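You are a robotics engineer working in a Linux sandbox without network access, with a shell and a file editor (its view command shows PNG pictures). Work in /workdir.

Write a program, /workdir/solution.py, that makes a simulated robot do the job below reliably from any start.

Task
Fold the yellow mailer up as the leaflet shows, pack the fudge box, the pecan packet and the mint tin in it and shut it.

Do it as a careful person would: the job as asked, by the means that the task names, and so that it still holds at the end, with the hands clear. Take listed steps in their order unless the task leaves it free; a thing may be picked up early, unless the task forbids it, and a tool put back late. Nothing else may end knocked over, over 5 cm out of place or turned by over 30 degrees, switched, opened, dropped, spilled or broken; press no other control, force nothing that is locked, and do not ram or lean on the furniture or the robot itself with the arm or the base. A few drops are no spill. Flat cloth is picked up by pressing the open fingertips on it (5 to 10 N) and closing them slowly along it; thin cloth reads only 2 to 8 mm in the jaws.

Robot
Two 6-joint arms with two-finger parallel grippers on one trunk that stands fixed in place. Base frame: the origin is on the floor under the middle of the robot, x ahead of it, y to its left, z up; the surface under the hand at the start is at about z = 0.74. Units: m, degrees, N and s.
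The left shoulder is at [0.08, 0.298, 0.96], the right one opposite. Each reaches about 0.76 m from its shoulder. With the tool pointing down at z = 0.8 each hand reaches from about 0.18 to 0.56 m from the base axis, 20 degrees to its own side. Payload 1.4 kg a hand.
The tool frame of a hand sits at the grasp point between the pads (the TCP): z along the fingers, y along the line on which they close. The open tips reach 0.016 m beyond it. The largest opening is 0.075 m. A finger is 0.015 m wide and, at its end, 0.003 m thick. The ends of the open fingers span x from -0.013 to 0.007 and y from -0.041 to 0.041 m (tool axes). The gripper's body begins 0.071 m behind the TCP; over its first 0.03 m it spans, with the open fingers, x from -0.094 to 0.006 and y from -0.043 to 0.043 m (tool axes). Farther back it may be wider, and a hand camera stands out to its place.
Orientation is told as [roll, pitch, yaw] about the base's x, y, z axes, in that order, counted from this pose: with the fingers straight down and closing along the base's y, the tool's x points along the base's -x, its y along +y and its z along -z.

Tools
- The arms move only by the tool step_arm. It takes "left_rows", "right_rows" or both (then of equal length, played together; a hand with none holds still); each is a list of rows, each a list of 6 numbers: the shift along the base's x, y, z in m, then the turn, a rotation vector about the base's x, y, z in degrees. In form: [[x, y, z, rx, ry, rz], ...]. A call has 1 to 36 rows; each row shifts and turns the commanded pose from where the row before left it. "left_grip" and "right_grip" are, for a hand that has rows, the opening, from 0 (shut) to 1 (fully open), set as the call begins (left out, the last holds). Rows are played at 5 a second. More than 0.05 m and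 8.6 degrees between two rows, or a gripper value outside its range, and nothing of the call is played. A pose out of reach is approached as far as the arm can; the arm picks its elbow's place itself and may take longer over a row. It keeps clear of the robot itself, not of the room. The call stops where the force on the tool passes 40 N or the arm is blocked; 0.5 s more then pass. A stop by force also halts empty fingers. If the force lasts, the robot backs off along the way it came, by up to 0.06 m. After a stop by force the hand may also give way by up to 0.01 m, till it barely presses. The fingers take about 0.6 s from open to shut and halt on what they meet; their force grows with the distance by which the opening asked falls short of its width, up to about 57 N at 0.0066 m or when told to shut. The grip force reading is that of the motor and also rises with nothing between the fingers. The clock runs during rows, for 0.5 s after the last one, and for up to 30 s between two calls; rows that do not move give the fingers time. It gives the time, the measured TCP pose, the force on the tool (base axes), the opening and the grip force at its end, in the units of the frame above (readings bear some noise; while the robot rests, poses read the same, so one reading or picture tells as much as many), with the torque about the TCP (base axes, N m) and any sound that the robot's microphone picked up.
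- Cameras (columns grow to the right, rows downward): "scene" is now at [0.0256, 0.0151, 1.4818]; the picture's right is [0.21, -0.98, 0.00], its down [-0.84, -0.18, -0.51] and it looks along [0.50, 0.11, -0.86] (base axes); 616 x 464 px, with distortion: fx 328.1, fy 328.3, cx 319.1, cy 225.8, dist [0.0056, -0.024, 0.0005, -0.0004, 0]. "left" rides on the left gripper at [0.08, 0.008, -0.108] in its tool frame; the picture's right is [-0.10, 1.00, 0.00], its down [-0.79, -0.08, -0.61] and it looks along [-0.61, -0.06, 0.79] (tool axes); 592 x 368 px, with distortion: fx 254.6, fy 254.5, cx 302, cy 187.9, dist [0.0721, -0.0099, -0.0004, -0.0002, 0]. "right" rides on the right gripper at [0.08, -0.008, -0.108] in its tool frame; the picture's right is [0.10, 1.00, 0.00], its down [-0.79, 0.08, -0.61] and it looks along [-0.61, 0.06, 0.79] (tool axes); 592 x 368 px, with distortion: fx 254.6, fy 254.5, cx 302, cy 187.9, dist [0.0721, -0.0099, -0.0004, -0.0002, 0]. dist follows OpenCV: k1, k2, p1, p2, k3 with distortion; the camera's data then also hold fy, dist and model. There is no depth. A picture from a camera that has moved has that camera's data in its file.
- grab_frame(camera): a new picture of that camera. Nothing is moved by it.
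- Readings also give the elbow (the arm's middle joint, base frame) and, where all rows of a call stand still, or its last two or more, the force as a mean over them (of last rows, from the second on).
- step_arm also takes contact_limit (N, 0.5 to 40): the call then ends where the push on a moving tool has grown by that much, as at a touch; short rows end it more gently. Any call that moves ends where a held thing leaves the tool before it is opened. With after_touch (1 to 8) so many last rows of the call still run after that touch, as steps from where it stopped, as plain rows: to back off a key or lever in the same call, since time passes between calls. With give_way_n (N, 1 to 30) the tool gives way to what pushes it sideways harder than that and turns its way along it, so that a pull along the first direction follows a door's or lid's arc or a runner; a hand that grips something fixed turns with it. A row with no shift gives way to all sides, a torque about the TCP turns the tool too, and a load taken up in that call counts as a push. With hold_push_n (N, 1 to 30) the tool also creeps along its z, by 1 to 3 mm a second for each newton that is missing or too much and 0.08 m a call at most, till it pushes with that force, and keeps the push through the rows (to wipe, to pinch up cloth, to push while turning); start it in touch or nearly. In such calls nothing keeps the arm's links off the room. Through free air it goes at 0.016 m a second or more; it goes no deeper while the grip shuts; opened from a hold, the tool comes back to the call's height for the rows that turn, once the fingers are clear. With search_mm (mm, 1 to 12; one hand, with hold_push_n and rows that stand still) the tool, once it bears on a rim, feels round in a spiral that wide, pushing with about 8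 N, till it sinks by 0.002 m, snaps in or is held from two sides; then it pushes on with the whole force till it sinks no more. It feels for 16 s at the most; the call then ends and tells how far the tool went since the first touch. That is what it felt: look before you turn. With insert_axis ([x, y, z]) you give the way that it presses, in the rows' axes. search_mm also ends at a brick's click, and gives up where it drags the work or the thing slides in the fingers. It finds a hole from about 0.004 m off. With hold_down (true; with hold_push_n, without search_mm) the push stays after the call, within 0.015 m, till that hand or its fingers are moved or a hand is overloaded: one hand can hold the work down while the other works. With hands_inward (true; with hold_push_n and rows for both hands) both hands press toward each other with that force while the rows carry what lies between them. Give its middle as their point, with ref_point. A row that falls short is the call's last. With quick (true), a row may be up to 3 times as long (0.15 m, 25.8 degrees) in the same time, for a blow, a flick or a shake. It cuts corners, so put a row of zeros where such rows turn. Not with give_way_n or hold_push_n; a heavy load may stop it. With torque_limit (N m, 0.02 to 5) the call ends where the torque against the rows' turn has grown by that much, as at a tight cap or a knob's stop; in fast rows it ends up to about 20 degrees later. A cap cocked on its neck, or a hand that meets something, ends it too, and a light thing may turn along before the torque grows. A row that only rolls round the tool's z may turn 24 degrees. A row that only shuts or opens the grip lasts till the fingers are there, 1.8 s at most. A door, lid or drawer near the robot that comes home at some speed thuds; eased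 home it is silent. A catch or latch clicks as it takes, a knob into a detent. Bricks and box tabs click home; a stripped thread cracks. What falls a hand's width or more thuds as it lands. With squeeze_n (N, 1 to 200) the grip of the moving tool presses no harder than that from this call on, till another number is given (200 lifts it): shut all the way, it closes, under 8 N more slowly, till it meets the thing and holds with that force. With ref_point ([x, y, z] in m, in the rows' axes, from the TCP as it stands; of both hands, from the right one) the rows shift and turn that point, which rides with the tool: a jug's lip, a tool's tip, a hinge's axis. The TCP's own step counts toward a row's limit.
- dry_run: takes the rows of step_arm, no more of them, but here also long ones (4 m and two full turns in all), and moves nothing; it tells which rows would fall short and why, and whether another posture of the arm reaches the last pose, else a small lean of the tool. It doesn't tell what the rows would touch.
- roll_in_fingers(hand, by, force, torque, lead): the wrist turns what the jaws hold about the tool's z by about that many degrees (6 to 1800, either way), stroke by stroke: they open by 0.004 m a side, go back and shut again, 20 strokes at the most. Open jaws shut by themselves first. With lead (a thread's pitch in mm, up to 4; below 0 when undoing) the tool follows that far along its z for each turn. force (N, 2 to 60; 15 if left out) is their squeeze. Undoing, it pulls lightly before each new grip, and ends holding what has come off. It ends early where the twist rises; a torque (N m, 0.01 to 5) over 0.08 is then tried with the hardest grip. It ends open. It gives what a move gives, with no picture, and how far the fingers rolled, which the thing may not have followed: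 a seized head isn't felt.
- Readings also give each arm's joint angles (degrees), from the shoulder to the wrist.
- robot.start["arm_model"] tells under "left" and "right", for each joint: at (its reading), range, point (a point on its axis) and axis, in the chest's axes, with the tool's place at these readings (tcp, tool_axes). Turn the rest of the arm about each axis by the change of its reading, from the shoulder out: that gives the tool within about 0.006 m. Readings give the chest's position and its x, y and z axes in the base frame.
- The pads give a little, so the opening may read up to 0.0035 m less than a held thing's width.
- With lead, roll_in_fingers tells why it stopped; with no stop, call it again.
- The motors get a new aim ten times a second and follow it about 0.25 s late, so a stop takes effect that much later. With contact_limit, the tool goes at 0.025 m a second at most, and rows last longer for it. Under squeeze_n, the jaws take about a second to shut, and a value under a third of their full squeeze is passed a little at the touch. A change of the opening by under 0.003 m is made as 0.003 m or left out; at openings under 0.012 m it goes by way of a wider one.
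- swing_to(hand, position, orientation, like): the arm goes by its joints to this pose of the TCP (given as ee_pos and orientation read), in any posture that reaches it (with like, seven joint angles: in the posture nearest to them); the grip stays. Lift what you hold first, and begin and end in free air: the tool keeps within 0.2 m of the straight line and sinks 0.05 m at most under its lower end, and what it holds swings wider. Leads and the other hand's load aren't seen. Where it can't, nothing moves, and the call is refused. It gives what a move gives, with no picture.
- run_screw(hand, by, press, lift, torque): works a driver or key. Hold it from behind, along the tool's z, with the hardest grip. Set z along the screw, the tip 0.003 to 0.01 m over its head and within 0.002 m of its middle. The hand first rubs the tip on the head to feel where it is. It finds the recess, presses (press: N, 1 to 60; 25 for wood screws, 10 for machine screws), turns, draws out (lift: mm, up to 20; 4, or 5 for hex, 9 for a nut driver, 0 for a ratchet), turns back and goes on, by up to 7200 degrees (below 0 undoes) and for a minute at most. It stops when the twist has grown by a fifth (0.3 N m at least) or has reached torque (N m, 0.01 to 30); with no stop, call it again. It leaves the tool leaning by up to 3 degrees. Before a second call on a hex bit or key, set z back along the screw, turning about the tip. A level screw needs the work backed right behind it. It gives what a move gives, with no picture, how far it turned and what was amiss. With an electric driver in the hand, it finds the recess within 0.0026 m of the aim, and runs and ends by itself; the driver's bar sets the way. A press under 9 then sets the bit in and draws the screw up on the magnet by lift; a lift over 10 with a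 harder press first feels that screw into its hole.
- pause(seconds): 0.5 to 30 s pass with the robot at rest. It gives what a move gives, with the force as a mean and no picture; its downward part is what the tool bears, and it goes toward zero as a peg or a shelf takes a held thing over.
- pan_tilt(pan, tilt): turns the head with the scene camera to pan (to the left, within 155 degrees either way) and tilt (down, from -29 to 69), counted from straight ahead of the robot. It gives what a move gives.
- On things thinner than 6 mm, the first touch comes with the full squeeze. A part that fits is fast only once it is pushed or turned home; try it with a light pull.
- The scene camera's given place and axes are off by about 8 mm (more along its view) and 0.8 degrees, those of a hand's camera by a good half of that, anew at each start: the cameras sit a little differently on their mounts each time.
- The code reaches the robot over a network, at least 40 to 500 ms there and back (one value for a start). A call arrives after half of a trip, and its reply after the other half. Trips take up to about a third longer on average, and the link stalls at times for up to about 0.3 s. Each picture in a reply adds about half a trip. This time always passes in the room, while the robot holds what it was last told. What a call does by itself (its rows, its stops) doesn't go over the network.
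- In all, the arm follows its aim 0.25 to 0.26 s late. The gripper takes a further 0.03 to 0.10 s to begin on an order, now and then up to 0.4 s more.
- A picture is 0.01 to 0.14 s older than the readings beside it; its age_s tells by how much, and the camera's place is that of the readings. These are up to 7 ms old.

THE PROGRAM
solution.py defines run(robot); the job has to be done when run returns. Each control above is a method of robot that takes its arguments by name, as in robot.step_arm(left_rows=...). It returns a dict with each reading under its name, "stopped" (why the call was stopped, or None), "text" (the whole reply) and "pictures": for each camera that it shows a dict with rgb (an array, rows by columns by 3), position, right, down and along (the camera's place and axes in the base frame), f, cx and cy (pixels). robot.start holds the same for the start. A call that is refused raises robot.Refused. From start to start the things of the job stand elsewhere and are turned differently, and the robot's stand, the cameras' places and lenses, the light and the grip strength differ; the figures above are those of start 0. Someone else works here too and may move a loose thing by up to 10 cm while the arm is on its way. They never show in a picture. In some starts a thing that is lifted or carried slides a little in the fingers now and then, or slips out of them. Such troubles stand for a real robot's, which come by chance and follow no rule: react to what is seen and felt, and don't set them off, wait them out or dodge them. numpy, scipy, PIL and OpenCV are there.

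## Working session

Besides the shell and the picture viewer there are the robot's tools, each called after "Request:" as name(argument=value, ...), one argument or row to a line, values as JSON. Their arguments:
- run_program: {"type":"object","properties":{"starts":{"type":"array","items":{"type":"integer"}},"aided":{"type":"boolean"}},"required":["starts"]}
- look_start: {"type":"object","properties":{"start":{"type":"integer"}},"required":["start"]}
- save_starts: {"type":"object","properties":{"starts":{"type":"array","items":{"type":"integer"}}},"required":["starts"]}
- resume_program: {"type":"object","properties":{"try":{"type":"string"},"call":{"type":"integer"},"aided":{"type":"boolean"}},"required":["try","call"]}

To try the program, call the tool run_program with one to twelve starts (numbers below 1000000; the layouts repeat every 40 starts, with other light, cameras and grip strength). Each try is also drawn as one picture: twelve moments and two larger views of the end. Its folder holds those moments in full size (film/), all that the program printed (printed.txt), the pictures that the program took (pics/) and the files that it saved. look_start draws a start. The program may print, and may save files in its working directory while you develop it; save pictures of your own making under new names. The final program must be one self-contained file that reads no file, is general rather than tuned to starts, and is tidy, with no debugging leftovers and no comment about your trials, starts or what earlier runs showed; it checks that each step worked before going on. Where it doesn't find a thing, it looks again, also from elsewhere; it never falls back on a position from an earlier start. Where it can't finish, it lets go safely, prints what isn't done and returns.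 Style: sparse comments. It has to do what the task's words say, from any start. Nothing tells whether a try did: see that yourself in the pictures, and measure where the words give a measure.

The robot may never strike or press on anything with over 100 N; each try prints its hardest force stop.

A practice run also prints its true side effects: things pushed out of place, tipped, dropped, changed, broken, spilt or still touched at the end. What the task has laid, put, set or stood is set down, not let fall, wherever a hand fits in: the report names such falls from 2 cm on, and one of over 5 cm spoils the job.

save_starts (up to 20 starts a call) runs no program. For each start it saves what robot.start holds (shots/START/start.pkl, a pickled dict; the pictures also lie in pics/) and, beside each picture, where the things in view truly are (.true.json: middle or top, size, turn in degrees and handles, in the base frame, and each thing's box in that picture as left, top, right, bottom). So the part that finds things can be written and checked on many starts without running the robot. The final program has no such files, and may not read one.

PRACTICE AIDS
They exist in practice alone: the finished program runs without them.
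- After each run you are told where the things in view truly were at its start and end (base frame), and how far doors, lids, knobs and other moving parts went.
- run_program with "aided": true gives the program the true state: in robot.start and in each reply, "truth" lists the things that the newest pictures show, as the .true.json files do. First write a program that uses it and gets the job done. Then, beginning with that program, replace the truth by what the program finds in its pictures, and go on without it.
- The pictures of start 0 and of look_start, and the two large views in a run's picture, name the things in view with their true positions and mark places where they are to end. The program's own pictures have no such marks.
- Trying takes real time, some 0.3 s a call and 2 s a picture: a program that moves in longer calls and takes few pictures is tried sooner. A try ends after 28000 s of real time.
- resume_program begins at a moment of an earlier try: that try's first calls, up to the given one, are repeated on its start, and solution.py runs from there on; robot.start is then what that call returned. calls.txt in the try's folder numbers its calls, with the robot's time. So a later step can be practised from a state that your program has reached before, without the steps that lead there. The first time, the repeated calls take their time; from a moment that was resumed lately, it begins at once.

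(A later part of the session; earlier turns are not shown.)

```bash
cd /workdir && cat core.py && cat fake.py
```

```text
import re
from contextlib import suppress

import cv2
import numpy as np
from scipy.spatial.transform import Rotation

LEFT, RIGHT = 'left', 'right'
HANDS = (LEFT, RIGHT)
OTHER = {LEFT: RIGHT, RIGHT: LEFT}
SIGN = {LEFT: -1, RIGHT: 1}
X, Y, Z = np.eye(3)
DOWN = np.diag([-1., 1., -1.])
TIP = np.array([-.002, 0, .016])
JOINTS = [0, 1, 3, 4, 5, 6]
FRICTION = np.radians([.28, 1.05, .82, .7, .7, .75])
STIFFNESS = np.array([80, 80, 80, 10, 10, 10.])
MOST_GIVE = np.radians(8)


class Trouble(Exception):
    pass


class OutOfReach(Trouble):
    pass


class Moved(Trouble):
    pass


class Hopeless(Trouble):
    pass


def cos(deg):
    return np.cos(np.radians(deg))


def sin(deg):
    return np.sin(np.radians(deg))


def wrap(deg, period=360):
    return (deg + period / 2) % period - period / 2


def unit(v):
    return np.asarray(v, float) / np.linalg.norm(v)


def rotation(v):
    return cv2.Rodrigues(np.asarray(v, float))[0]


def turn(axis, deg):
    return rotation(np.radians(deg) * np.asarray(axis, float))


def rotvec(R):
    v = np.array([R[2, 1] - R[1, 2], R[0, 2] - R[2, 0], R[1, 0] - R[0, 1]]) / 2
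    s = np.linalg.norm(v)
    return v if s < 1e-9 else v * np.arctan2(s, (np.trace(R) - 1) / 2) / s


class Chain:
    """An arm's kinematics; error holds its joints' offsets and the shift and turn of its shoulder."""

    def __init__(self, start, name, error=np.zeros(12)):
        model = start['arm_model'][name]
        chest = np.array(start['chest axes']).T
        C, shoulder = rotation(error[9:]) @ chest, np.array(model['point'][0])
        origin = start['chest position'] + chest @ shoulder + error[6:9]
        self.q0 = np.radians(np.array(model['at'])[JOINTS]) - error[:6]
        self.low, self.high = np.radians(np.array(model['range'])[JOINTS]).T
        self.points = (np.array(model['point'])[JOINTS] - shoulder) @ C.T + origin
        self.axes = [unit(C @ a) for a in np.array(model['axis'])[JOINTS]]
        self.R0 = Rotation.from_matrix(C @ np.array(model['tool_axes']).T).as_matrix()
        self.tip0 = C @ (model['tcp'] - shoulder) + origin + self.R0 @ TIP

    def forward(self, q):
        R, t, axes, points = np.eye(3), np.zeros(3), [], []
        for axis, point, angle in zip(self.axes, self.points, q - self.q0):
            axes.append(R @ axis)
            points.append(R @ point + t)
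            R = R @ rotation(axis * angle)
            t = points[-1] - R @ point
        tip = R @ self.tip0 + t
        return tip, R @ self.R0, np.array(axes), np.cross(axes, tip - points)

    def solve(self, tip, R, q, slack=0., weight=.2):
        low, high = self.low - slack, self.high + slack
        for _ in range(40):
            p, Rq, axes, levers = self.forward(q)
            error = np.r_[tip - p, weight * rotvec(R @ Rq.T)]
            J = np.hstack([levers, weight * axes])
            for _ in range(3):
                dq = np.linalg.solve(J @ J.T + 1e-5 * np.eye(6), J @ error)
                stuck = (q <= low) & (dq < 0) | (q >= high) & (dq > 0)
                if not stuck.any():
                    break
                J[stuck] = 0
            if error @ error < 1e-10 or np.abs(dq).max() < 1e-5:
                break
            q = np.clip(q + dq * min(1, .4 / np.abs(dq).max()), low, high)
        return q, np.linalg.norm(error)

    def nearly(self, tip, R, q):
        """A posture that reaches the point, with the hand turned a little otherwise where it has to be."""
        exact, error = self.solve(tip, R, q)
        if error > 5e-4:
            exact, error = self.solve(tip, R, q, -.02, .02)
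        if error > .005:
            raise OutOfReach(f'a hand cannot reach {np.round(tip, 3)}')
        return exact


class Arm:
    """One arm as its motors read and as it really stands, and the aim that it was last given."""

    def __init__(self, start, name):
        self.name = name
        self.read = self.real = Chain(start, name)
        self.rest(start)

    def rest(self, reply):
        self.command, self.q, self.drag, self.force = self.pose(reply), self.joints(reply), np.zeros(6), np.zeros(6)

    def pose(self, reply):
        R = Rotation.from_euler('xyz', reply[self.name + '_orientation'], degrees=True).as_matrix() @ DOWN
        return np.array(reply[self.name + '_ee_pos']), R

    def joints(self, reply):
        p, R = self.pose(reply)
        return self.read.solve(p + R @ TIP, R, np.radians(np.array(reply[self.name + '_joint angles'])[JOINTS]), .1)[0]

    def place(self, q=None):
        return self.real.forward(self.q if q is None else q)[:2]

    def posture(self, tip, R):
        for seed in (self.q, np.radians([0, 40, 80, 40, 90, 0]), np.radians([0, 40, 60, 40, 90 + 40 * SIGN[self.name], 0])):
            q, error = self.real.solve(tip, R, seed)
            if error < 5e-4:
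                return q
        raise OutOfReach(f'the {self.name} hand cannot reach {np.round(tip, 3)}')

    def room(self, q):
        """How far a posture is from the joints' ends in degrees, and from the robot's body in like measure."""
        tip, R = self.read.forward(q)[:2]
        wrist, camera, *corners = tip + np.array([(0, 0, -.2), (.083, 0, -.128), (-.094, -.043, -.11), (-.094, .043, -.11)]) @ R.T
        gaps = (max(tip[0] - .21, min(tip[0] - .1, abs(tip[1]) - .17)), max(wrist[0] - .185, abs(wrist[1]) - .45), max(camera[0] - .14, abs(camera[1]) - .42),
                max(camera[0] - .18, abs(camera[1]) - .2, camera[2] - .865), np.linalg.norm((wrist - self.read.points[0])[:2]) - .175,
                *[max(x - .175, abs(y) - .2, z - .915) for x, y, z in corners])
        return min(np.degrees(np.r_[q - self.real.low, self.real.high - q, q[2] - .4, 1.1 + SIGN[self.name] * q[0]]).min(), 400 * min(gaps))

    def margin(self, poses):
        try:
            q, least = self.posture(*poses[0][:2]), 90
        except OutOfReach:
            return -1
        for pose in poses:
            q, error = self.real.solve(*pose[:2], q)
            least = min(least, self.room(q) if error < 5e-4 else -1)
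        return least

    def aim(self, q, drag, force):
        """The TCP command that holds posture q against the joints' friction and pushes with this force."""
        axes, levers = self.real.forward(q)[2:]
        give = np.hstack([levers, axes]) @ force / STIFFNESS
        q = q + FRICTION * drag + give / max(1, np.abs(give).max() / MOST_GIVE)
        tip, R = self.read.forward(np.clip(q, self.read.low + .002, self.read.high - .002))[:2]
        return tip - R @ TIP, R


class Body:
    """Moves the fingertips along waypoints (tip, axes, force); None keeps what was."""

    def __init__(self, robot):
        self.robot = robot
        self.reply = robot.start
        self.loaded, self.sounds = False, ''
        self.arm = {h: Arm(robot.start, h) for h in HANDS}

    def call(self, name, **args):
        reply = getattr(self.robot, name)(**args)
        self.reply = {**self.reply, **reply}
        self.sounds += ''.join(re.findall('heard:.*', reply['text']))
        return self.reply

    def felt(self, hand):
        arm = self.arm[hand]
        return arm.place(arm.joints(self.reply))

    def tip(self, hand):
        return self.felt(hand)[0]

    def trace(self, hand, waypoints, step):
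        arm = self.arm[hand]
        q, (tip, R), force, track = arm.q, arm.place(), arm.force, []
        for waypoint in waypoints:
            goal = [old if new is None else np.array(new, float) for new, old in zip(list(waypoint) + [None] * 2, (tip, R, force))]
            swing, goal[2] = rotvec(goal[1] @ R.T), np.r_[goal[2], 0, 0, 0][:6]
            n = int(max(np.linalg.norm(goal[0] - tip) / step, np.linalg.norm(swing) / .1, np.linalg.norm(goal[2] - force) / 3) - .01) + 1
            for u in np.arange(1, n + 1) / n:
                q = arm.real.nearly(tip + u * (goal[0] - tip), rotation(u * swing) @ R, q)
                track.append((q, force + u * (goal[2] - force)))
            tip, R, force = goal
        return track

    def move(self, hand, *waypoints, step=.03, hold=0, **options):
        return self.play({hand: self.trace(hand, waypoints, step)}, hold, **{(f'{hand}_grip' if k == 'grip' else k): v for k, v in options.items()})

    def follow(self, hand, waypoints):
        """Leads the fingertips against a resistance: the aim runs ahead by what they have stayed behind."""
        lead = np.zeros(3)
        for tip, R, force in waypoints:
            self.move(hand, (tip + lead, R, force), step=.006)
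            self.say('follow '+str(np.round(self.R.T@(tip-self.tip(hand))*1e3).astype(int)), hand)
            lead = np.clip(lead + .7 * (tip - self.tip(hand)), -.03, .03)

    def swing(self, hand, tip, R, shift=0):
        """The way to a pose, or to a place so far from it, by the joints, as a track."""
        arm = self.arm[hand]
        goal = arm.real.nearly(tip + shift, R, arm.posture(tip, R))
        start, R0 = arm.place()
        n = int(max(np.abs(goal - arm.q).max() / .13, np.linalg.norm(tip + shift - start) / .04, np.linalg.norm(rotvec(R @ R0.T)) / .12)) + 1
        return [(arm.q + (goal - arm.q) * k / n, np.zeros(6)) for k in range(1, n + 1)]

    def glide(self, hand, tip, R):
        """Like a swing, but the fingertips keep to the straight line."""
        arm, track = self.arm[hand], self.swing(hand, tip, R)
        line = np.linspace(arm.place()[0], tip, len(track) + 1)[1:]
        return [(arm.real.nearly(point, arm.place(q)[1], q), force) for point, (q, force) in zip(line, track)]

    def play(self, tracks, hold=0, patience=3, **options):
        """Plays tracks of postures and pushes; tells whether they ran to their end without the touch that was asked for."""
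        length = max(map(len, tracks.values())) + hold
        states = {h: [(self.arm[h].q, self.arm[h].drag, self.arm[h].force, self.arm[h].command)] for h in tracks}
        for i in range(length):
            new = {}
            for h, track in tracks.items():
                q, force = track[min(i, len(track) - 1)]
                last = states[h][-1]
                drag = np.clip(last[1] + (q - last[0]) / np.radians(.15), -1, 1)
                p, R = self.arm[h].aim(q, drag, force)
                new[h] = q, drag, force, p - last[3][0], rotvec(R @ last[3][1].T)
            parts = int(max(max(np.linalg.norm(s[3]) / .049, np.linalg.norm(s[4]) / .146) for s in new.values())) + 1
            for h, (q, drag, force, shift, swing) in new.items():
                for _ in range(parts):
                    p, R = states[h][-1][3]
                    states[h].append((q, drag, force, (p + shift / parts, rotation(swing / parts) @ R)))
        count = len(next(iter(states.values()))) - 1
        for first in range(0, count, 36):
            last = min(first + 36, count)
            for h, track in states.items():
                poses = [s[3] for s in track[first:last + 1]]
                options[h + '_rows'] = [np.r_[b[0] - a[0], np.degrees(rotvec(b[1] @ a[1].T))].tolist() for a, b in zip(poses, poses[1:])]
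                arm = self.arm[h]
                arm.q, arm.drag, arm.force, arm.command = track[last]
            text, stopped = map(self.call('step_arm', **options).get, ('text', 'stopped'))
            slipped = re.search(r'row (\d+).*left the tool', text)
            if stopped or slipped:
                self.halted(tracks)
            paused = not self.loaded and slipped or not stopped and re.search(r'row (\d+):[^;]*; short by 0.0(0[0-8])? m and [0-4]\.', text)
            if paused and patience:
                done = min(first + int(paused[1]), count)
                for h, track in states.items():
                    arm = self.arm[h]
                    arm.q, arm.drag, arm.force, arm.command = *track[done][:3], arm.pose(self.reply) if slipped else track[done][3]
                return self.play({h: [(s[0], s[2]) for s in track[done:]] for h, track in states.items()}, 0, patience - 1, **options)
            if 'out of reach' in text:
                for h in tracks:
                    self.arm[h].rest(self.reply)
                raise OutOfReach('a move fell short')
            if stopped and 'contact_limit' not in options:
                raise Trouble(stopped)
            if stopped:
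                return False
        return True

    def halted(self, moving):
        """A stop leaves the aims of both hands where the hands are; one that was holding takes its aim up again."""
        for hand in moving:
            self.arm[hand].rest(self.reply)
        for hand in set(HANDS) - set(moving):
            self.arm[hand].command = self.arm[hand].pose(self.reply)
            if self.arm[hand].force.any():
                self.move(hand, (None,))

    def settle(self, hand):
        """Gives a hand in free air its aim anew, since stops and rows that fall a little short shift it."""
        p, R = self.arm[hand].command
        with suppress(self.robot.Refused):
            self.call('swing_to', hand=hand, position=p.tolist(), orientation=Rotation.from_matrix(R @ DOWN).as_euler('xyz', degrees=True).tolist(),
                      like=list(self.reply[hand + '_joint angles']))
import pickle,numpy as np,json,glob
from dev import *
class Fake:
    fake=True
    class Refused(Exception): pass
    def __init__(s,start=0):
        s.n=start; s.start=pickle.load(open(f'/workdir/shots/{start}/start.pkl','rb')); s.last=dict(s.start)
        s.K={h:Kin(s.start,h) for h in H}; s.q={h:s.K[h].q0.copy() for h in H}
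        s.c={h:list(s.K[h].fk(s.q[h])) for h in H}; s.t=0; s.T={}; import core; s.C={h:core.Chain(s.start,h) for h in H}
        for f in glob.glob(f'/workdir/shots/{start}/pics/*.true.json'):
            for t in json.load(open(f))['things']: s.T[t['name']]=t
    def rep(s):
        r=dict(s.last); r['stopped']=None; r['text']='heard: click'; r['time']=s.t
        for h in H:
            p,R=s.K[h].fk(s.q[h]); r[h+'_ee_pos']=list(p); r[h+'_orientation']=list(R2ori(R))
            a=np.zeros(7); a[J]=np.degrees(s.q[h]); r[h+'_joint angles']=list(a)
        s.last=r; return r
    def step_arm(s,**k):
        for h in H:
            if h+'_grip' in k:
                assert 0<=k[h+'_grip']<=1
                s.last[h+'_grip_width']=max(.009,.075*k[h+'_grip']); s.last[h+'_gripper_force']=5
            for row in k.get(h+'_rows',[]):
                s.c[h]=[s.c[h][0]+row[:3],Rot.from_rotvec(row[3:],degrees=True).as_matrix()@s.c[h][1]]
                s.q[h]=s.C[h].solve(s.c[h][0]+s.c[h][1]@TIP,s.c[h][1],s.q[h])[0]
        s.t+=.5+.2*max(len(k.get(h+'_rows',[])) for h in H)
        return s.rep()
    def grab_frame(s,camera): return dict(pictures={camera:s.start['pictures'][camera]},text='')
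    def swing_to(s,**k): s.t+=.9; return s.rep()
    def pause(s,seconds): s.t+=seconds; return s.rep()
    def pan_tilt(s,**k): return s.rep()
def blind(start,quiet=True):
    """The whole job with perfect, made-up perception: finds reach and code errors."""
    import job,pack,sight,dbg,io,contextlib,os
    from core import np,turn,Z
    f=Fake(start); os.chdir('/workdir/tmp')
    class B(dbg.Dbg,job.Job):
        def survey(s):
            s.away(); m=f.T['yellow mailer']; s.t,s.R=np.array([*m['centre'][:2],.74]),turn(Z,m['yaw'])
            x=FOOT[start]; s.foot=np.array([[x,-.1,.74],[x,.28,.74]]); s.leaflet=x-.02; s.edge=x-.46; s.surveyed()
            s.items={n:(np.array([*f.T[n]['centre'][:2],.74]),f.T[n]['yaw']) for n in pack.ITEMS if n in f.T}
        def locate(s): return 0
        def glance(s): return sight.Shape.__new__(type('S',(sight.Shape,),dict(t=s.t,yaw=s.yaw()))),1
        def look(s,c): return None
        def spot(s,*n): pass
        def check_load(s,*a): pass
        def see_lid(s):
            tip,R=s.vantage('right',s.point('right',40,-20,70),s.vector('right',*sight.slope(70,0)),s.vector('right',1,0,0),.14); c=s.point('right',135,-130,170); s.play({'right':s.glide('right',c,R)}); s.move('right',(tip,),(c,)); s.lids=getattr(s,'lids',0)+1; s.angles['lid'],s.angles['flap']=[(70,20),(40,52),(68,100),(90,90)][s.lids-1]; return s.angles['lid'],s.angles['flap']
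        def say(s,*a): pass
        def packed(s,n,f): return n in s.__dict__.setdefault('laid',set()) or s.laid.add(n)
        def rake(s,n):
            super().rake(n); m,y=s.items[n]; w=(np.array([.42,np.sign(m[1])*.3,.74])-m); s.items[n]=m+w*min(1,.09/np.linalg.norm(w)),y; s.digest.append('rake '+n)
        def park(s,n): super().park(n); s.digest.append(f'park {n[:4]} {s.items[n][0][:2].round(2)}')
        def lead(s,w): super().lead(w); s.digest.append('lead')
    pack.find_item=lambda v,n,m,r,yaws,*a:(2,m,np.mean(yaws))
    b=B(f); b.dinit(); o=io.StringIO()
    with contextlib.redirect_stdout(o): b.guarded(b.work)
    if not quiet: print('\n'.join(l for l in o.getvalue().split('\n') if 'click' not in l))
    print(start,f'{f.t:.0f}s',b.n,'; '.join(x[:130] for x in b.digest if 'END' not in x))
FOOT=dict(enumerate([.72,.72,.7,.75,.69,.72,.73,.78,.7,.72,.74,.62,.76,.76,.7,.74,.72,.68,.68,.68,.7,.76,.7,.75,.74,.81,.76,.72,.74,.68,.66,.7,.64,.66,.69,.79,.68,.72,.7,.62]))
if __name__=='__main__':
    import sys
    a=[int(x) for x in sys.argv[1:]] or range(40)
    for n in a: blind(n,len(a)>1)
```

```bash
cd /workdir && sed -n 1,330p steps.py
```

```text
from sight import *

END = {'back': 1, 'front': -1}
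FACING = {'back': 0, 'front': 180}
SIDE_WAY = (160, 66, 50), (134, 80, 60), (108, 87, 72), (90, 92, 85)
WALL_WAY = (35, 0, 55), (32, 15, 52), (28, 30, 48), (22, 45, 36), (16, 60, 22), (11, 75, 10), (7, 90, 0), (2, 115, -3), (-3, 147, -10)


def laid(x, y, yaw):
    """The mailer's frame for a place on the table; at yaw 0 its lid points away from the robot."""
    return np.array([x, y, TABLE]), turn(Z, yaw - 90)


def within(frame, pose):
    return frame[0] + frame[1] @ pose[0], frame[1] @ pose[1]


def between(stages, steps):
    stages = np.array(stages, float)
    for a, b in zip(stages, stages[1:]):
        n = int(np.abs((b - a) / steps).max()) + 1
        yield from (a + (b - a) * k / n for k in range(1, n + 1))


class Flap:
    """A panel as something to take hold of: a point of its crease, the ways out from it and along it, and its length."""

    def __init__(self, panel, side, crease, out, along, length):
        self.panel, self.side, self.length = panel, side, MM * length
        self.crease, self.out, self.along = MM * np.r_[crease, 0], out, along
        self.parent = PANELS[panel][0]

    def grip(self, bent, up=0, lean=28, camera=1):
        """The pinch on it in the mailer's frame, with itself and its parent folded by these angles."""
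        R, t = fold({self.parent: up, self.panel: bent})[self.panel]
        tip = self.crease + (self.length - .019) * self.out + MM * (2 + lean / 6) * self.along
        return MM * t + R @ tip, hand_axes(R @ (self.out * cos(lean) + self.along * sin(lean)), -camera * R @ self.along)


EARS = {(side, wall): Flap(f'{side} {wall} ear', side, (90 * s, 82 * end), s * X, end * Y, 48.3) for side, s in SIGN.items() for wall, end in END.items()}
FRONTS = [Flap('front', side, (38 * s, -54), -Y, s * X, 65) for side, s in SIGN.items()]
HOLDS = {side: Flap('front', side, (56 * s, -54), -Y, s * X, 65) for side, s in SIGN.items()}
LINERS = {side: Flap(side + ' liner', side, (167 * s, -27), s * X, Y, 62.9) for side, s in SIGN.items()}


def span_pose(hinge, inward, camera, lean, roll, width, push=0):
    """Open jaws across a flat panel: one fingertip stays just behind its crease and bears the push."""
    T = turn(np.cross(Z, inward), roll)
    lever = T @ inward * (width / 2 + .0015)
    tip = hinge + .0015 * inward + (.0007 + .006 * sin(abs(lean))) * Z - lever
    return tip, T @ hand_axes(Z * cos(lean) + camera * sin(lean), camera), np.r_[-push * Z, np.cross(lever, -push * Z)]


class Folder(Sight):
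    def point(self, side, x, y, z):
        """A point of the mailer's frame in mm, with x toward that side."""
        return self.t + MM * self.vector(side, x, y, z)

    def vector(self, side, x, y, z):
        return self.R @ [SIGN[side] * x, y, z]

    def axes(self, side, elevation, azimuth, camera=(0, -1, 0)):
        return hand_axes(self.vector(side, *slope(elevation, azimuth)), self.vector(side, *camera))

    def placed(self, pose):
        return within((self.t, self.R), pose)

    def lay(self, near=0):
        return np.array([*self.t[:2], near + wrap(self.yaw() + 90 - near)])

    def width(self, hand):
        return self.reply[hand + '_grip_width']

    def hover(self, hand, tip, R, width, shift):
        self.play({hand: self.swing(hand, tip, R, shift)}, **{hand + '_grip': width / .075})
        self.settle(hand)

    def approach(self, tracks, **options):
        """Brings hands near the mailer, and makes sure that it still lies where it was."""
        self.play(tracks(), **options)
        if not self.holder and apart(self.glance()[0], self.t, self.yaw()) > 7:
            self.away(*tracks())
            if self.locate() > 4:
                raise Moved('the mailer has moved')
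            self.play(tracks(), **options)
        for hand in tracks():
            self.settle(hand)

    def near(self, hand, tip, R, width, shift):
        self.approach(lambda: {hand: self.swing(hand, tip, R, shift)}, **{hand + '_grip': width / .075})

    def skim(self, hand, start, end, R):
        """Moves the fingertips along the table; where they catch on it, tries again a little higher."""
        for lift in (0, .003, .006):
            self.move(hand, (start + .012 * unit(start - end) + (.012 + lift) * Z, R), (start + lift * Z,), step=.012)
            self.say('low', hand)
            if self.move(hand, (end + lift * Z,), step=.005, hold=1, contact_limit=15):
                return
        raise Trouble('the fingers catch on something')

    def lift(self, hand, *shifts):
        self.arm[hand].q = self.arm[hand].joints(self.reply)
        self.move(hand, (None, None, 0 * Z), *[(self.tip(hand) + shift,) for shift in shifts])

    def release(self, hand, width=.03, back=.05):
        self.move(hand, (None, None, 0 * Z), hold=1)
        self.move(hand, (None,), grip=width / .075, hold=3)
        tip, R = self.arm[hand].place()
        self.move(hand, (tip - back * R[:, 2],))

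    def withdraw(self, *hands):
        """Opens these hands where they are and lifts them clear."""
        for hand in hands:
            self.arm[hand].q, self.arm[hand].force = self.arm[hand].joints(self.reply), np.zeros(6)
        for hand in hands:
            with suppress(Trouble):
                self.move(hand, (None,), hold=1)
                self.move(hand, (None,), grip=min(self.width(hand) + .025, .075) / .075, squeeze_n=200, hold=3)
        for hand in hands:
            for shift in (-.03 * self.felt(hand)[1][:, 2], .06 * Z):
                with suppress(Trouble):
                    self.lift(hand, shift)

    def span(self, hand, flap, place):
        """Catches a flat panel's edge with one finger and rolls it up, so that it stays raised a little."""
        length = flap.length
        wide = min(.075, length + .016)
        behind, level = (wide - length) / 2, -np.degrees(.0035 / wide)
        place = place[0] + behind * place[1], *place[1:]
        self.near(hand, *span_pose(*place, 10, wide)[:2], wide, .08 * Z)
        held = 0
        for tilt in (0, -1.3, 1.3, -1.3, -2.5, 0):
            tip, R, _ = span_pose(*place, 10, wide)
            self.move(hand, (tip + .011 * Z, R), step=.02, hold=1)
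            self.move(hand, span_pose(*place, 10, wide, 1), span_pose(*place, 10, wide, 11), step=.004)
            while held < 2:
                self.move(hand, span_pose(*place, level + tilt, wide, 11), step=.005, hold=1)
                self.move(hand, span_pose(*place, level + tilt, length + behind, 11), step=.002, hold=6, grip=(length - .012) / .075, squeeze_n=8)
                width = self.width(hand)
                self.say('caught', hand)
                self.move(hand, *[span_pose(*place, a, width, 11) for a in np.linspace(0, 42, 7)], step=.01)
                self.say('rolled', hand)
                caught = self.reply[hand + '_gripper_force'] > 2
                self.move(hand, span_pose(*place, 42, wide, 11), grip=wide / .075, step=.01, hold=2)
                if not caught:
                    break
                held += 1
            self.lift(hand, .012 * Z, .04 * Z - .02 * place[1])
            if held == 2:
                break
            if width < length - .009:
                place = place[0] - .003 * place[1], *place[1:]
        self.lift(hand, .03 * Z)
        self.say('spanned', hand)
        if not held:
            raise Trouble(f'the edge of the {flap.panel} was not caught')
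        self.expect(flap.panel, 24 if flap.panel == 'front' else 18)

    def span_place(self, flap, camera, lean):
        return self.t + self.R @ flap.crease, -self.R @ flap.out, camera * self.R @ flap.along, lean

    def plan_span(self, flap):
        """The best margin, hand and place for spanning that panel."""
        plans = []
        for hand in HANDS:
            for camera in (-1, 1):
                for lean in (0, 8, -8, 16):
                    place = self.span_place(flap, camera, lean)
                    poses = [span_pose(*place, roll, flap.length - .012) for roll in (-3, 20, 42)]
                    poses.append((poses[-1][0] + .05 * Z, poses[-1][1]))
                    plans.append((min(self.arm[hand].margin(poses), 25) - abs(lean) / 4, hand, place))
        return max(plans, key=lambda plan: plan[0])

    def first_bend(self, flap):
        """The angle at which a panel is pinched: the hand has to clear the table."""
        return max(self.angles[flap.panel], 22 if self.angles.get(flap.parent, 0) > 25 else 55)

    def take(self, hand, flap, lean=28, camera=1):
        """Raises a panel if need be, brings one finger under it and pinches it."""
        up = self.angles.get(flap.parent, 0)
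        if up < 25 and self.angles[flap.panel] < 12:
            _, spanner, place = self.plan_span(flap)
            self.away(OTHER[spanner])
            self.span(spanner, flap, place)
            if spanner != hand:
                self.away(spanner)
            self.locate()
        raised = self.angles[flap.panel]
        tip, R = self.placed(flap.grip(self.first_bend(flap), up, lean, camera))
        if up > 25 or raised > 36:
            self.near(hand, tip, R, .045, .02 * Z - .04 * R[:, 2])
            self.move(hand, (tip - .04 * R[:, 2], R), (tip,), step=.01, hold=1)
            return self.pinch(hand, flap.panel)
        out = self.R @ flap.out
        edge = self.t + self.R @ flap.crease + flap.length * (out * cos(raised) + Z * sin(raised))
        middle = edge - .019 * (out * cos(55) + Z * sin(55)) + .0225 * (Z * cos(55) - out * sin(55))
        start = tip + out * ((middle - tip) @ out) + Z * (max(middle[2], TABLE + .0155 + .0075 * sin(abs(lean))) - tip[2])
        way = out + Z * max(0, raised - 22) / 23
        self.near(hand, start, R, .045, .04 * way + .04 * Z)
        self.skim(hand, start + .025 * way, start, R)
        self.say('scooped', hand)
        self.doubts[flap.panel] = 20
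        self.pinch(hand, flap.panel, tip)

    def pinch(self, hand, panel, tip=None, squeeze=200):
        self.move(hand, (tip,), grip=0, squeeze_n=squeeze, step=.003, hold=4 + (squeeze < 200))
        self.say('pinched', hand)
        self.check_hold(hand, panel)

    def check_hold(self, hand, panel):
        if self.width(hand) < .001:
            raise Trouble(f'the {panel} is not in the fingers')

    def carry(self, hand, grip, stages, push=0):
        """Leads the pinched mailer through stages: x, y, yaw and the angles that the grip takes."""
        steps = [.02, .02, 6, 6, 6][:len(stages[0])]
        self.move(hand, *[(*within(laid(*s[:3]), grip(*s[3:])), -push * Z) for s in between(stages, steps)], hold=1)
        self.t, self.R = laid(*stages[-1][:3])
        self.check_hold(hand, 'mailer')

    def outline(self):
        frames = fold(self.angles)
        return MM * np.concatenate([frames[name][1] + panel[3] @ frames[name][0].T for name, panel in PANELS.items()])

    def inland(self, x):
        return max(x, self.edge + .09)

    def lane(self, yaw, x, outline):
        """The place nearest to x at which the mailer, so turned, is clear of the robot, the table's edge and the leaflet."""
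        reach = outline @ laid(0, 0, yaw)[1][0]
        return min(max(self.inland(x), .12 - reach.min()), self.leaflet - .015 - reach.max())

    def plan_carry(self, hand, grip, goal):
        """How much of the way to the goal would be left and its cost, and the stages that this hand can lead it through."""
        here, outline, arm, plans = self.lay(), self.outline(), self.arm[hand], []
        try:
            first = arm.posture(*self.placed(grip))
        except OutOfReach:
            return (np.inf, 0), []
        for swing in (goal[2] - here[2]) % 360 - np.array([0, 360]):
            for x, y in ((.38, 0), (.34, 0), (.36, .05), (.36, -.05)):
                yaws = np.linspace(here[2], here[2] + swing, int(abs(swing) / 15) + 2)
                stages = [here, *[(self.lane(yaw, x, outline), y, yaw) for yaw in yaws], (*goal[:2], yaws[-1])]
                q, least, done = first, 20, [here]
                for stage in between(stages, (.04, .04, 15)):
                    q, error = arm.real.solve(*within(laid(*stage), grip), q)
                    room = arm.room(q) if error < 5e-4 else 0
                    if room < 7:
                        break
                    least = min(least, room)
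                    done.append(stage)
                left = abs(wrap(done[-1][2] - goal[2])) + 400 * np.linalg.norm(done[-1][:2] - goal[:2])
                plans.append(((round(left / 5), abs(swing) / 20 + 40 * abs(y) - least), done))
        return min(plans, key=lambda plan: plan[0])

    def wall_start(self, hand, wall):
        yaw = FACING[wall] - SIGN[hand] * WALL_WAY[0][0]
        return np.array([self.lane(yaw, .42 if wall == 'front' else .39, self.outline()), .06 * SIGN[hand], yaw])

    def ears(self, wall):
        """The ear by which each hand may raise this wall; its other ear has to stay flat."""
        sides = [side for side in HANDS if self.angles[f'{OTHER[side]} {wall} ear'] < 8]
        return {side if wall == 'back' else OTHER[side]: EARS[side, wall] for side in sides}

    def flap_room(self, hand, flap, lean=28, camera=1, bends=()):
        up = self.angles.get(flap.parent, 0)
        poses = [self.placed(flap.grip(bent, up, lean, camera)) for bent in (self.first_bend(flap), *bends)]
        room = self.arm[hand].margin([(poses[0][0] - .04 * poses[0][1][:, 2] + .02 * Z, poses[0][1]), *poses])
        if room < 3 or up > 25 or self.angles[flap.panel] > 12:
            return room
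        on_table = (self.t + self.R @ (flap.crease + (flap.length + .012) * flap.out))[0] > self.edge + .02
        return min(room, self.plan_span(flap)[0] + 2) if on_table else -1

    def wall_way(self, hand, wall):
        start, goal, s, now = self.lay(FACING[wall]), self.wall_start(hand, wall), SIGN[hand], self.angles[wall]
        way = [(np.interp(up, [30, 90], [goal[0], self.inland(.42)]), s * np.interp(up, [0, 90], [.06, .04]), FACING[wall] - s * yaw, up, bent) for yaw, up, bent in WALL_WAY]
        return [(*start, now, self.first_bend(self.ears(wall)[hand])), *[stage for stage in way if stage[3] > now - 5]]

    def ready_hand(self, wall):
        """The hand that can raise this wall from where the mailer lies."""
        for hand, ear in self.ears(wall).items():
            way = self.wall_way(hand, wall)
            poses = [within(laid(*s[:3]), ear.grip(s[4], s[3])) for s in between(way, (.04, .04, 15, 15, 15))]
            if abs(way[0][2] - way[1][2]) < 40 and self.flap_room(hand, ear) > 6 and self.arm[hand].margin(poses) > 4:
                return hand

    def lead(self, wall):
        """Takes the mailer by a flap toward a place from which this wall is raised."""
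        plans = []
        flaps = [*FRONTS, *self.ears('back').values(), *self.ears('front').values()] if self.angles['front'] < 25 else FRONTS
        for flap in flaps:
            goals = [self.wall_start(hand, wall) for hand, ear in self.ears(wall).items() if flap.parent != wall or flap is ear]
            cost = 6 * (flap.panel == 'front') + 8 * (self.angles[flap.panel] < 12)
            for hand in HANDS:
                for lean in (0, -18, 18):
                    for camera in (1, -1):
                        if self.flap_room(hand, flap, lean, camera, (70, 85)) > 5:
                            for goal in goals:
                                (left, effort), stages = self.plan_carry(hand, flap.grip(85, 0, lean, camera), goal)
                                plans.append(((left, effort + cost), stages, hand, flap, lean, camera))
        if not plans:
            raise Trouble('no flap of the mailer is within reach')
        score, stages, hand, flap, lean, camera = min(plans, key=lambda plan: plan[0])
        self.note('lead', score, np.round(stages[-1], 2), hand, flap.panel, lean, camera)
        self.take(hand, flap, lean, camera)
        stages = [(*stages[0], self.first_bend(flap)), *[(*stage, 85) for stage in stages]]
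        self.expect(flap.panel, max(self.angles[flap.panel], 42), 3 if self.angles[flap.panel] > 60 else 10)
        self.carry(hand, lambda bent: flap.grip(bent, 0, lean, camera), stages)
        self.let_go(hand)

    def let_go(self, hand):
        self.say('let go', hand)
        self.release(hand, .04)
        self.holder, self.angles['front'] = None, min(self.angles['front'], 75)
        self.away(hand)
        self.locate()

    def raise_wall(self, wall):
        """By one of its ears, bends a wall well over and brings it back."""
        for _ in range(5):
            hand = self.ready_hand(wall)
            if hand:
                break
            self.lead(wall)
        else:
            raise Trouble('the mailer could not be turned')
        ear, s = self.ears(wall)[hand], SIGN[hand]
        self.take(hand, ear)
        stages = self.wall_way(hand, wall)
        grip = lambda up, bent: ear.grip(bent, up)
```

```bash
cd /workdir && sed -n 330,620p steps.py
```

```text
        grip = lambda up, bent: ear.grip(bent, up)
        self.doubts.update({wall: 35, ear.panel: 20})
        self.carry(hand, grip, stages, 2)
        self.say('top', hand)
        self.carry(hand, grip, [*stages[:-4:-1], (self.inland(.4), -.05 * s, 180 - 28 * s, 82, 0) if wall == 'front' else (self.inland(.4), 0, 0, 75, 0)], 0)
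        self.expect(wall, 72, 3 if wall == 'front' else 12)
        self.expect(ear.panel, 5, 10 if wall == 'back' else 3)
        self.say('back', hand)
        self.let_go(hand)

    def sweep(self, hand, wall):
        """Pushes an ear in with the fingertips, as far as its crease goes."""
        s, end, up = SIGN[hand], END[wall], self.angles[wall]

        def pose(bent, gap=0):
            R, t = fold({wall: up, f'{hand} {wall} ear': bent})[f'{hand} {wall} ear']
            tip = MM * np.maximum(t + R @ [s * 124, end * 70, -4 - gap], [-np.inf, -np.inf, 11])
            return self.t + self.R @ tip, self.axes(hand, 55, end * np.interp(bent, [0, 140], [10, -20]), (-1, -.6, .8))
        tip, R = pose(0, 16)
        self.hover(hand, tip, R, 0, self.vector(hand, .045, 0, .07))
        self.move(hand, (tip + self.vector(hand, .045, 0, .005), R), (tip,), step=.015)
        self.say('behind', hand)
        self.move(hand, *map(pose, range(0, 91, 10)), step=.01)
        self.say('90', hand)
        self.move(hand, *map(pose, range(100, 151, 10)), step=.01, hold=1)
        self.say('swept', hand)
        self.move(hand, pose(120, 6), (self.point(hand, 125, end * 18, 30),), (self.point(hand, 160, end * 18, 90),), step=.02)
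        self.say('out', hand)

    def fold_ear(self, hand, wall):
        ear = f'{hand} {wall} ear'
        for _ in range(3):
            self.sweep(hand, wall)
            self.expect(ear, 76, 30)
            self.locate()
            if self.angles[ear] > 35:
                return self.expect(ear, 76)
            self.note('TROUBLE', 'ear', ear)
        raise Trouble(f'the {ear} does not stay in')

    def hold_front(self, hand):
        """Takes the front wall, brings the mailer to its place and holds it down; that wall leans out, so its ears are off the sides."""
        if self.holder == hand:
            return
        if self.holder:
            self.let_go(self.holder)
        flap = HOLDS[hand]
        self.take(hand, flap, 22, -1)
        self.carry(hand, lambda bent: flap.grip(bent, 0, 22, -1), [(*self.lay(), self.first_bend(flap)), (*self.lay(), 78), (self.inland(.4), 0, 0, 78)])
        self.move(hand, (None, None, self.vector(hand, 0, 1.2, -6)), hold=1)
        self.holder, self.angles['front'] = hand, 78
        self.locate()
        self.say('held', hand)

    def right_front(self, hand):
        tip, R = self.arm[hand].place()
        crease, swing = self.point(hand, 0, -54, 0), turn(self.R[:, 0], self.angles['front'] - 89)
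        self.move(hand, (crease + swing @ (tip - crease), swing @ R, -6 * Z), step=.004, hold=1)
        self.angles['front'] = 88

    def fold_ears(self, hand):
        self.hold_front(OTHER[hand])
        if self.angles[hand + ' liner'] < 10:
            self.span(hand, LINERS[hand], self.span_place(LINERS[hand], -1, 8))
            self.locate()
        for wall in ('back', 'front'):
            self.fold_ear(hand, wall)
        self.crease_side(hand)
        if hand == LEFT:
            self.away(hand)

    def press(self, hand, force):
        self.move(hand, (None, None, -force * Z), hold=1)

    def side_pose(self, hand, x, z, elevation=90, lean=28):
        """A pose whose jaws close across the hand's own side of the mailer."""
        back = cos(lean) * slope(elevation, 0) - sin(lean) * Y
        return self.point(hand, x, np.interp(z, [20, 50], [-12, -22]), z), hand_axes(self.vector(hand, *back), self.vector(hand, 0, -1, 0))

    def side_way(self, hand, *stages, **options):
        self.move(hand, *[self.side_pose(hand, *stage) for stage in stages], **{'step': .012, **options})

    def stand(self, hand):
        """Stands a half raised side up between the open jaws and pinches it together with the front ear."""
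        self.side_way(hand, (200, 127, 50), grip=.6, step=.03, hold=1)
        self.settle(hand)
        self.side_way(hand, (152, 69, 50), (140, 68, 56), (116, 68, 68, 30), (94, 63, 85, 38), (92, 51, 90, 38), step=.012)
        self.say('stood', hand)
        self.doubts[hand + ' wall'] = 30
        self.right_front(OTHER[hand])
        self.say('front', *HANDS)
        self.pinch(hand, 'side wall')
        if self.width(hand) < .0036:
            raise Trouble(f'the {hand} front ear is not in the fingers')
        self.expect(hand + ' wall', 88)
        self.press(hand, 8)

    def crease_side(self, hand):
        """Stands a side up and lets it spring back half way; from there it cannot lever the ears up."""
        tip, R = self.side_pose(hand, 237, 10, 42)
        self.hover(hand, tip, R, 0, self.vector(hand, .012, 0, .06))
        self.skim(hand, tip, self.side_pose(hand, 216, 10, 42)[0], R)
        self.say('under', hand)
        self.side_way(hand, (199, 24, 43), (180, 46, 46), *SIDE_WAY, step=.015, hold=3)
        self.say('stood', hand)
        self.side_way(hand, SIDE_WAY[1], (185, 75, 55), (205, 140, 60), step=.02)
        self.expect(hand + ' wall', 42)
        self.expect(hand + ' liner', 24)

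    def right_back(self, hand):
        """Brings the back wall upright by its ear; the other side, pressed against its other ear, keeps it so."""
        ear = EARS[hand, 'back']
        up, bent = self.angles['back'], self.angles[ear.panel]
        self.hover(hand, *self.placed(ear.grip(bent, up, 42)), .03, .085 * Z)
        self.move(hand, self.placed(ear.grip(bent, up, 42)), step=.012)
        self.pinch(hand, ear.panel, squeeze=14)
        self.move(hand, *[self.placed(ear.grip(88, a, 42)) for a in np.linspace(up, 90, 6)], (None, None, self.vector(hand, 0, -1.5, -2)), step=.008, hold=1)
        self.say('upright', hand)
        self.move(OTHER[hand], (None, None, self.vector(OTHER[hand], -4, 0, -11)), hold=2)
        self.release(hand, .025, .07)
        self.move(hand, self.side_pose(hand, 130, 150, 70))
        self.expect('back', 86, 10)

    def crease_rim(self, hand):
        """Stands a half raised side up and bends it over close to its top: under a longer lever, the liner's crease may yield instead."""
        def arc(radius, angle, inward=0, down=0):
            return *self.side_pose(hand, 96 - radius * sin(angle), 69 + radius * cos(angle), 88), self.vector(hand, -inward, 0, -down)
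        self.side_way(hand, (225, 140, 50), (238, 40, 44), grip=0, step=.03)
        self.settle(hand)
        self.side_way(hand, (232, 32, 43), (185, 34, 44), (172, 52, 47), *SIDE_WAY, step=.015)
        self.say('stood', hand)
        for radius in (21, 27, 33):
            self.move(hand, arc(radius, 10), step=.006, hold=1)
            self.move(hand, arc(radius, 40, 3, 2), arc(radius, 65, 3, 4.5), step=.004, hold=2)
            self.say('bent', hand)
            if (self.tip(hand) - arc(radius, 65)[0]) @ self.vector(hand, 1, 0, 0) < .009:
                break
        self.follow(hand, [arc(radius, 85, 1, 5), arc(radius, 102, 0, 5)])
        self.lift(hand, .07 * Z)
        self.expect(hand + ' rim', 50)

    def roll(self, hand):
        """Stands a half raised side up and rolls its liner over the ears, down between the open jaws."""
        self.side_way(hand, (225, 140, 50), (225, 60, 46), grip=.85, squeeze_n=200, step=.03)
        self.settle(hand)
        self.side_way(hand, (165, 54, 50), (110, 59, 50), (93, 68, 50), (74, 75, 52), (68, 74, 70), step=.01, hold=1)
        self.say('stood', hand)
        self.side_way(hand, (74, 66, 82), (80, 54, 92), grip=.044 / .075, step=.004)
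        self.say('down', hand)
        self.side_way(hand, (88, 53, 92), grip=.02 / .075, hold=2)
        self.say('narrow', hand)
        self.side_way(hand, (88, 40, 94), grip=.026 / .075, step=.005, hold=1)
        self.say('half', hand)
        self.side_way(hand, (87, 19, 96), step=.006)
        self.say('low', hand)
        self.expect(hand + ' liner', 62)
        for squeeze in (30, 45):
            self.move(hand, (None,), grip=0, squeeze_n=squeeze, hold=7)
            self.say('squeezed', hand)
            if self.width(hand) < .014:
                break
        return .007 < self.width(hand) < .014

    def lock(self, hand):
        """Drags the liner down in a light grip, so that its tabs go into their slots."""
        drags = 0
        for _ in range(7):
            self.side_way(hand, (89, 27, 94), grip=.016 / .075, squeeze_n=200, hold=1)
            self.say('eased', hand)
            self.move(hand, (None,), grip=0, squeeze_n=9, hold=6)
            self.say('gripped', hand)
            if self.reply[hand + '_gripper_force'] < 17:
                self.move(hand, (None, None, -13 * Z), (self.arm[hand].place()[0] - .012 * Z,), step=.004, hold=1)
                self.say('dragged', hand)
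                self.press(hand, 0)
                drags += 1
            if 'click' in self.sounds or drags == 3:
                break
        self.t = self.t + self.R[:, 0] * ((self.tip(hand) - self.point(hand, 90, 0, 0)) @ self.R[:, 0])

    def leave_side(self, hand):
        self.side_way(hand, (90, 40), (90, 88), grip=.3, squeeze_n=200, step=.03)
        self.settle(hand)
        self.say('off', hand)

    def seat(self, hand):
        """Feels for the rim with the fingertips and presses it down."""
        for x in (87, 92, 82):
            self.side_way(hand, (x, 84), grip=0, hold=3)
            self.follow(hand, [(*self.side_pose(hand, x, z), 0 * Z) for z in (78, 72)])
            self.move(hand, (self.arm[hand].place()[0] - .012 * Z,), step=.004, hold=1)
            self.say('felt', hand)
            if self.tip(hand)[2] > TABLE + .066:
                self.press(hand, 14)
                self.say('seated', hand)
                break
        self.lift(hand, .04 * Z)

    def hold_side(self, hand):
        self.hover(hand, *self.side_pose(hand, 90, 48), .035, .06 * Z)
        self.side_way(hand, (90, 48))
        self.pinch(hand, 'side wall', squeeze=20)
        self.press(hand, 8)
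        self.say('holds', hand)

    def try_side(self, hand):
        self.locate()
        if self.angles[hand + ' wall'] < 25:
            self.crease_side(hand)
        if self.angles[hand + ' rim'] < 25:
            self.crease_rim(hand)
        if self.angles[hand + ' wall'] > 75:
            self.side_way(hand, (90, 110), step=.03)
            self.settle(hand)
            self.seat(hand)
        elif self.roll(hand):
            self.lock(hand)
            self.leave_side(hand)
            self.seat(hand)
        else:
            self.leave_side(hand)
        self.side_way(hand, (120, 140, 80), (215, 150, 60), step=.03)

    def close_side(self, hand):
        """Locks this hand's side while the other hand holds the box."""
        wall, self.sounds = hand + ' wall', ''
        for _ in range(5):
            try:
                self.try_side(hand)
            except Trouble as trouble:
                self.note('TROUBLE', 'side', trouble, self.where())
                self.withdraw(hand)
                self.side_way(hand, (215, 150, 60), step=.03)
            self.expect(wall, 90 if 'click' in self.sounds else 65, 25)
            self.locate()
            if self.angles[wall] > 75 and 'click' in self.sounds:
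                for panel, angle in ((wall, 90), (hand + ' rim', 87), (hand + ' liner', 92), ('front', 90), ('back', 90)):
                    self.expect(panel, angle, 2)
                return
            self.sounds = ''
            self.note('TROUBLE', 'not locked', hand)
        raise Hopeless(f'the {hand} side does not lock')

    def fold_left_side(self):
        self.hold_front(LEFT)
        self.locate()
        self.stand(RIGHT)
        self.release(LEFT, .04)
        self.holder = RIGHT
        self.locate()
        self.right_back(LEFT)
        self.close_side(LEFT)

    def fold_right_side(self):
        self.hold_side(LEFT)
        if self.holder == RIGHT:
            self.release(RIGHT, .04, .03)
            self.move(RIGHT, self.side_pose(RIGHT, 130, 150, 70))
            self.expect('right wall', 46, 10)
        self.holder = LEFT
        self.close_side(RIGHT)
        self.away(RIGHT)

    def centre(self):
        """Slides the box, held by a side, to where its lid is in reach."""
        x, y, yaw = self.lay()
        if self.holder or abs(x - .45) > .015 or abs(y) > .025 or abs(yaw) > 7:
            hand = self.holder or (LEFT if y > 0 else RIGHT)
            if not self.holder:
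                self.hold_side(hand)
            self.slide(hand)

    def slide(self, hand):
        tip, R = self.side_pose(hand, 90, 48)
        grip = self.R.T @ (tip - self.t), self.R.T @ R
        self.press(hand, 0)
        self.carry(hand, lambda: grip, [self.lay(), (.45, 0, 0)])
        self.release(hand, .03, .06)
        self.holder = None
        self.away(hand)
        self.locate()
```

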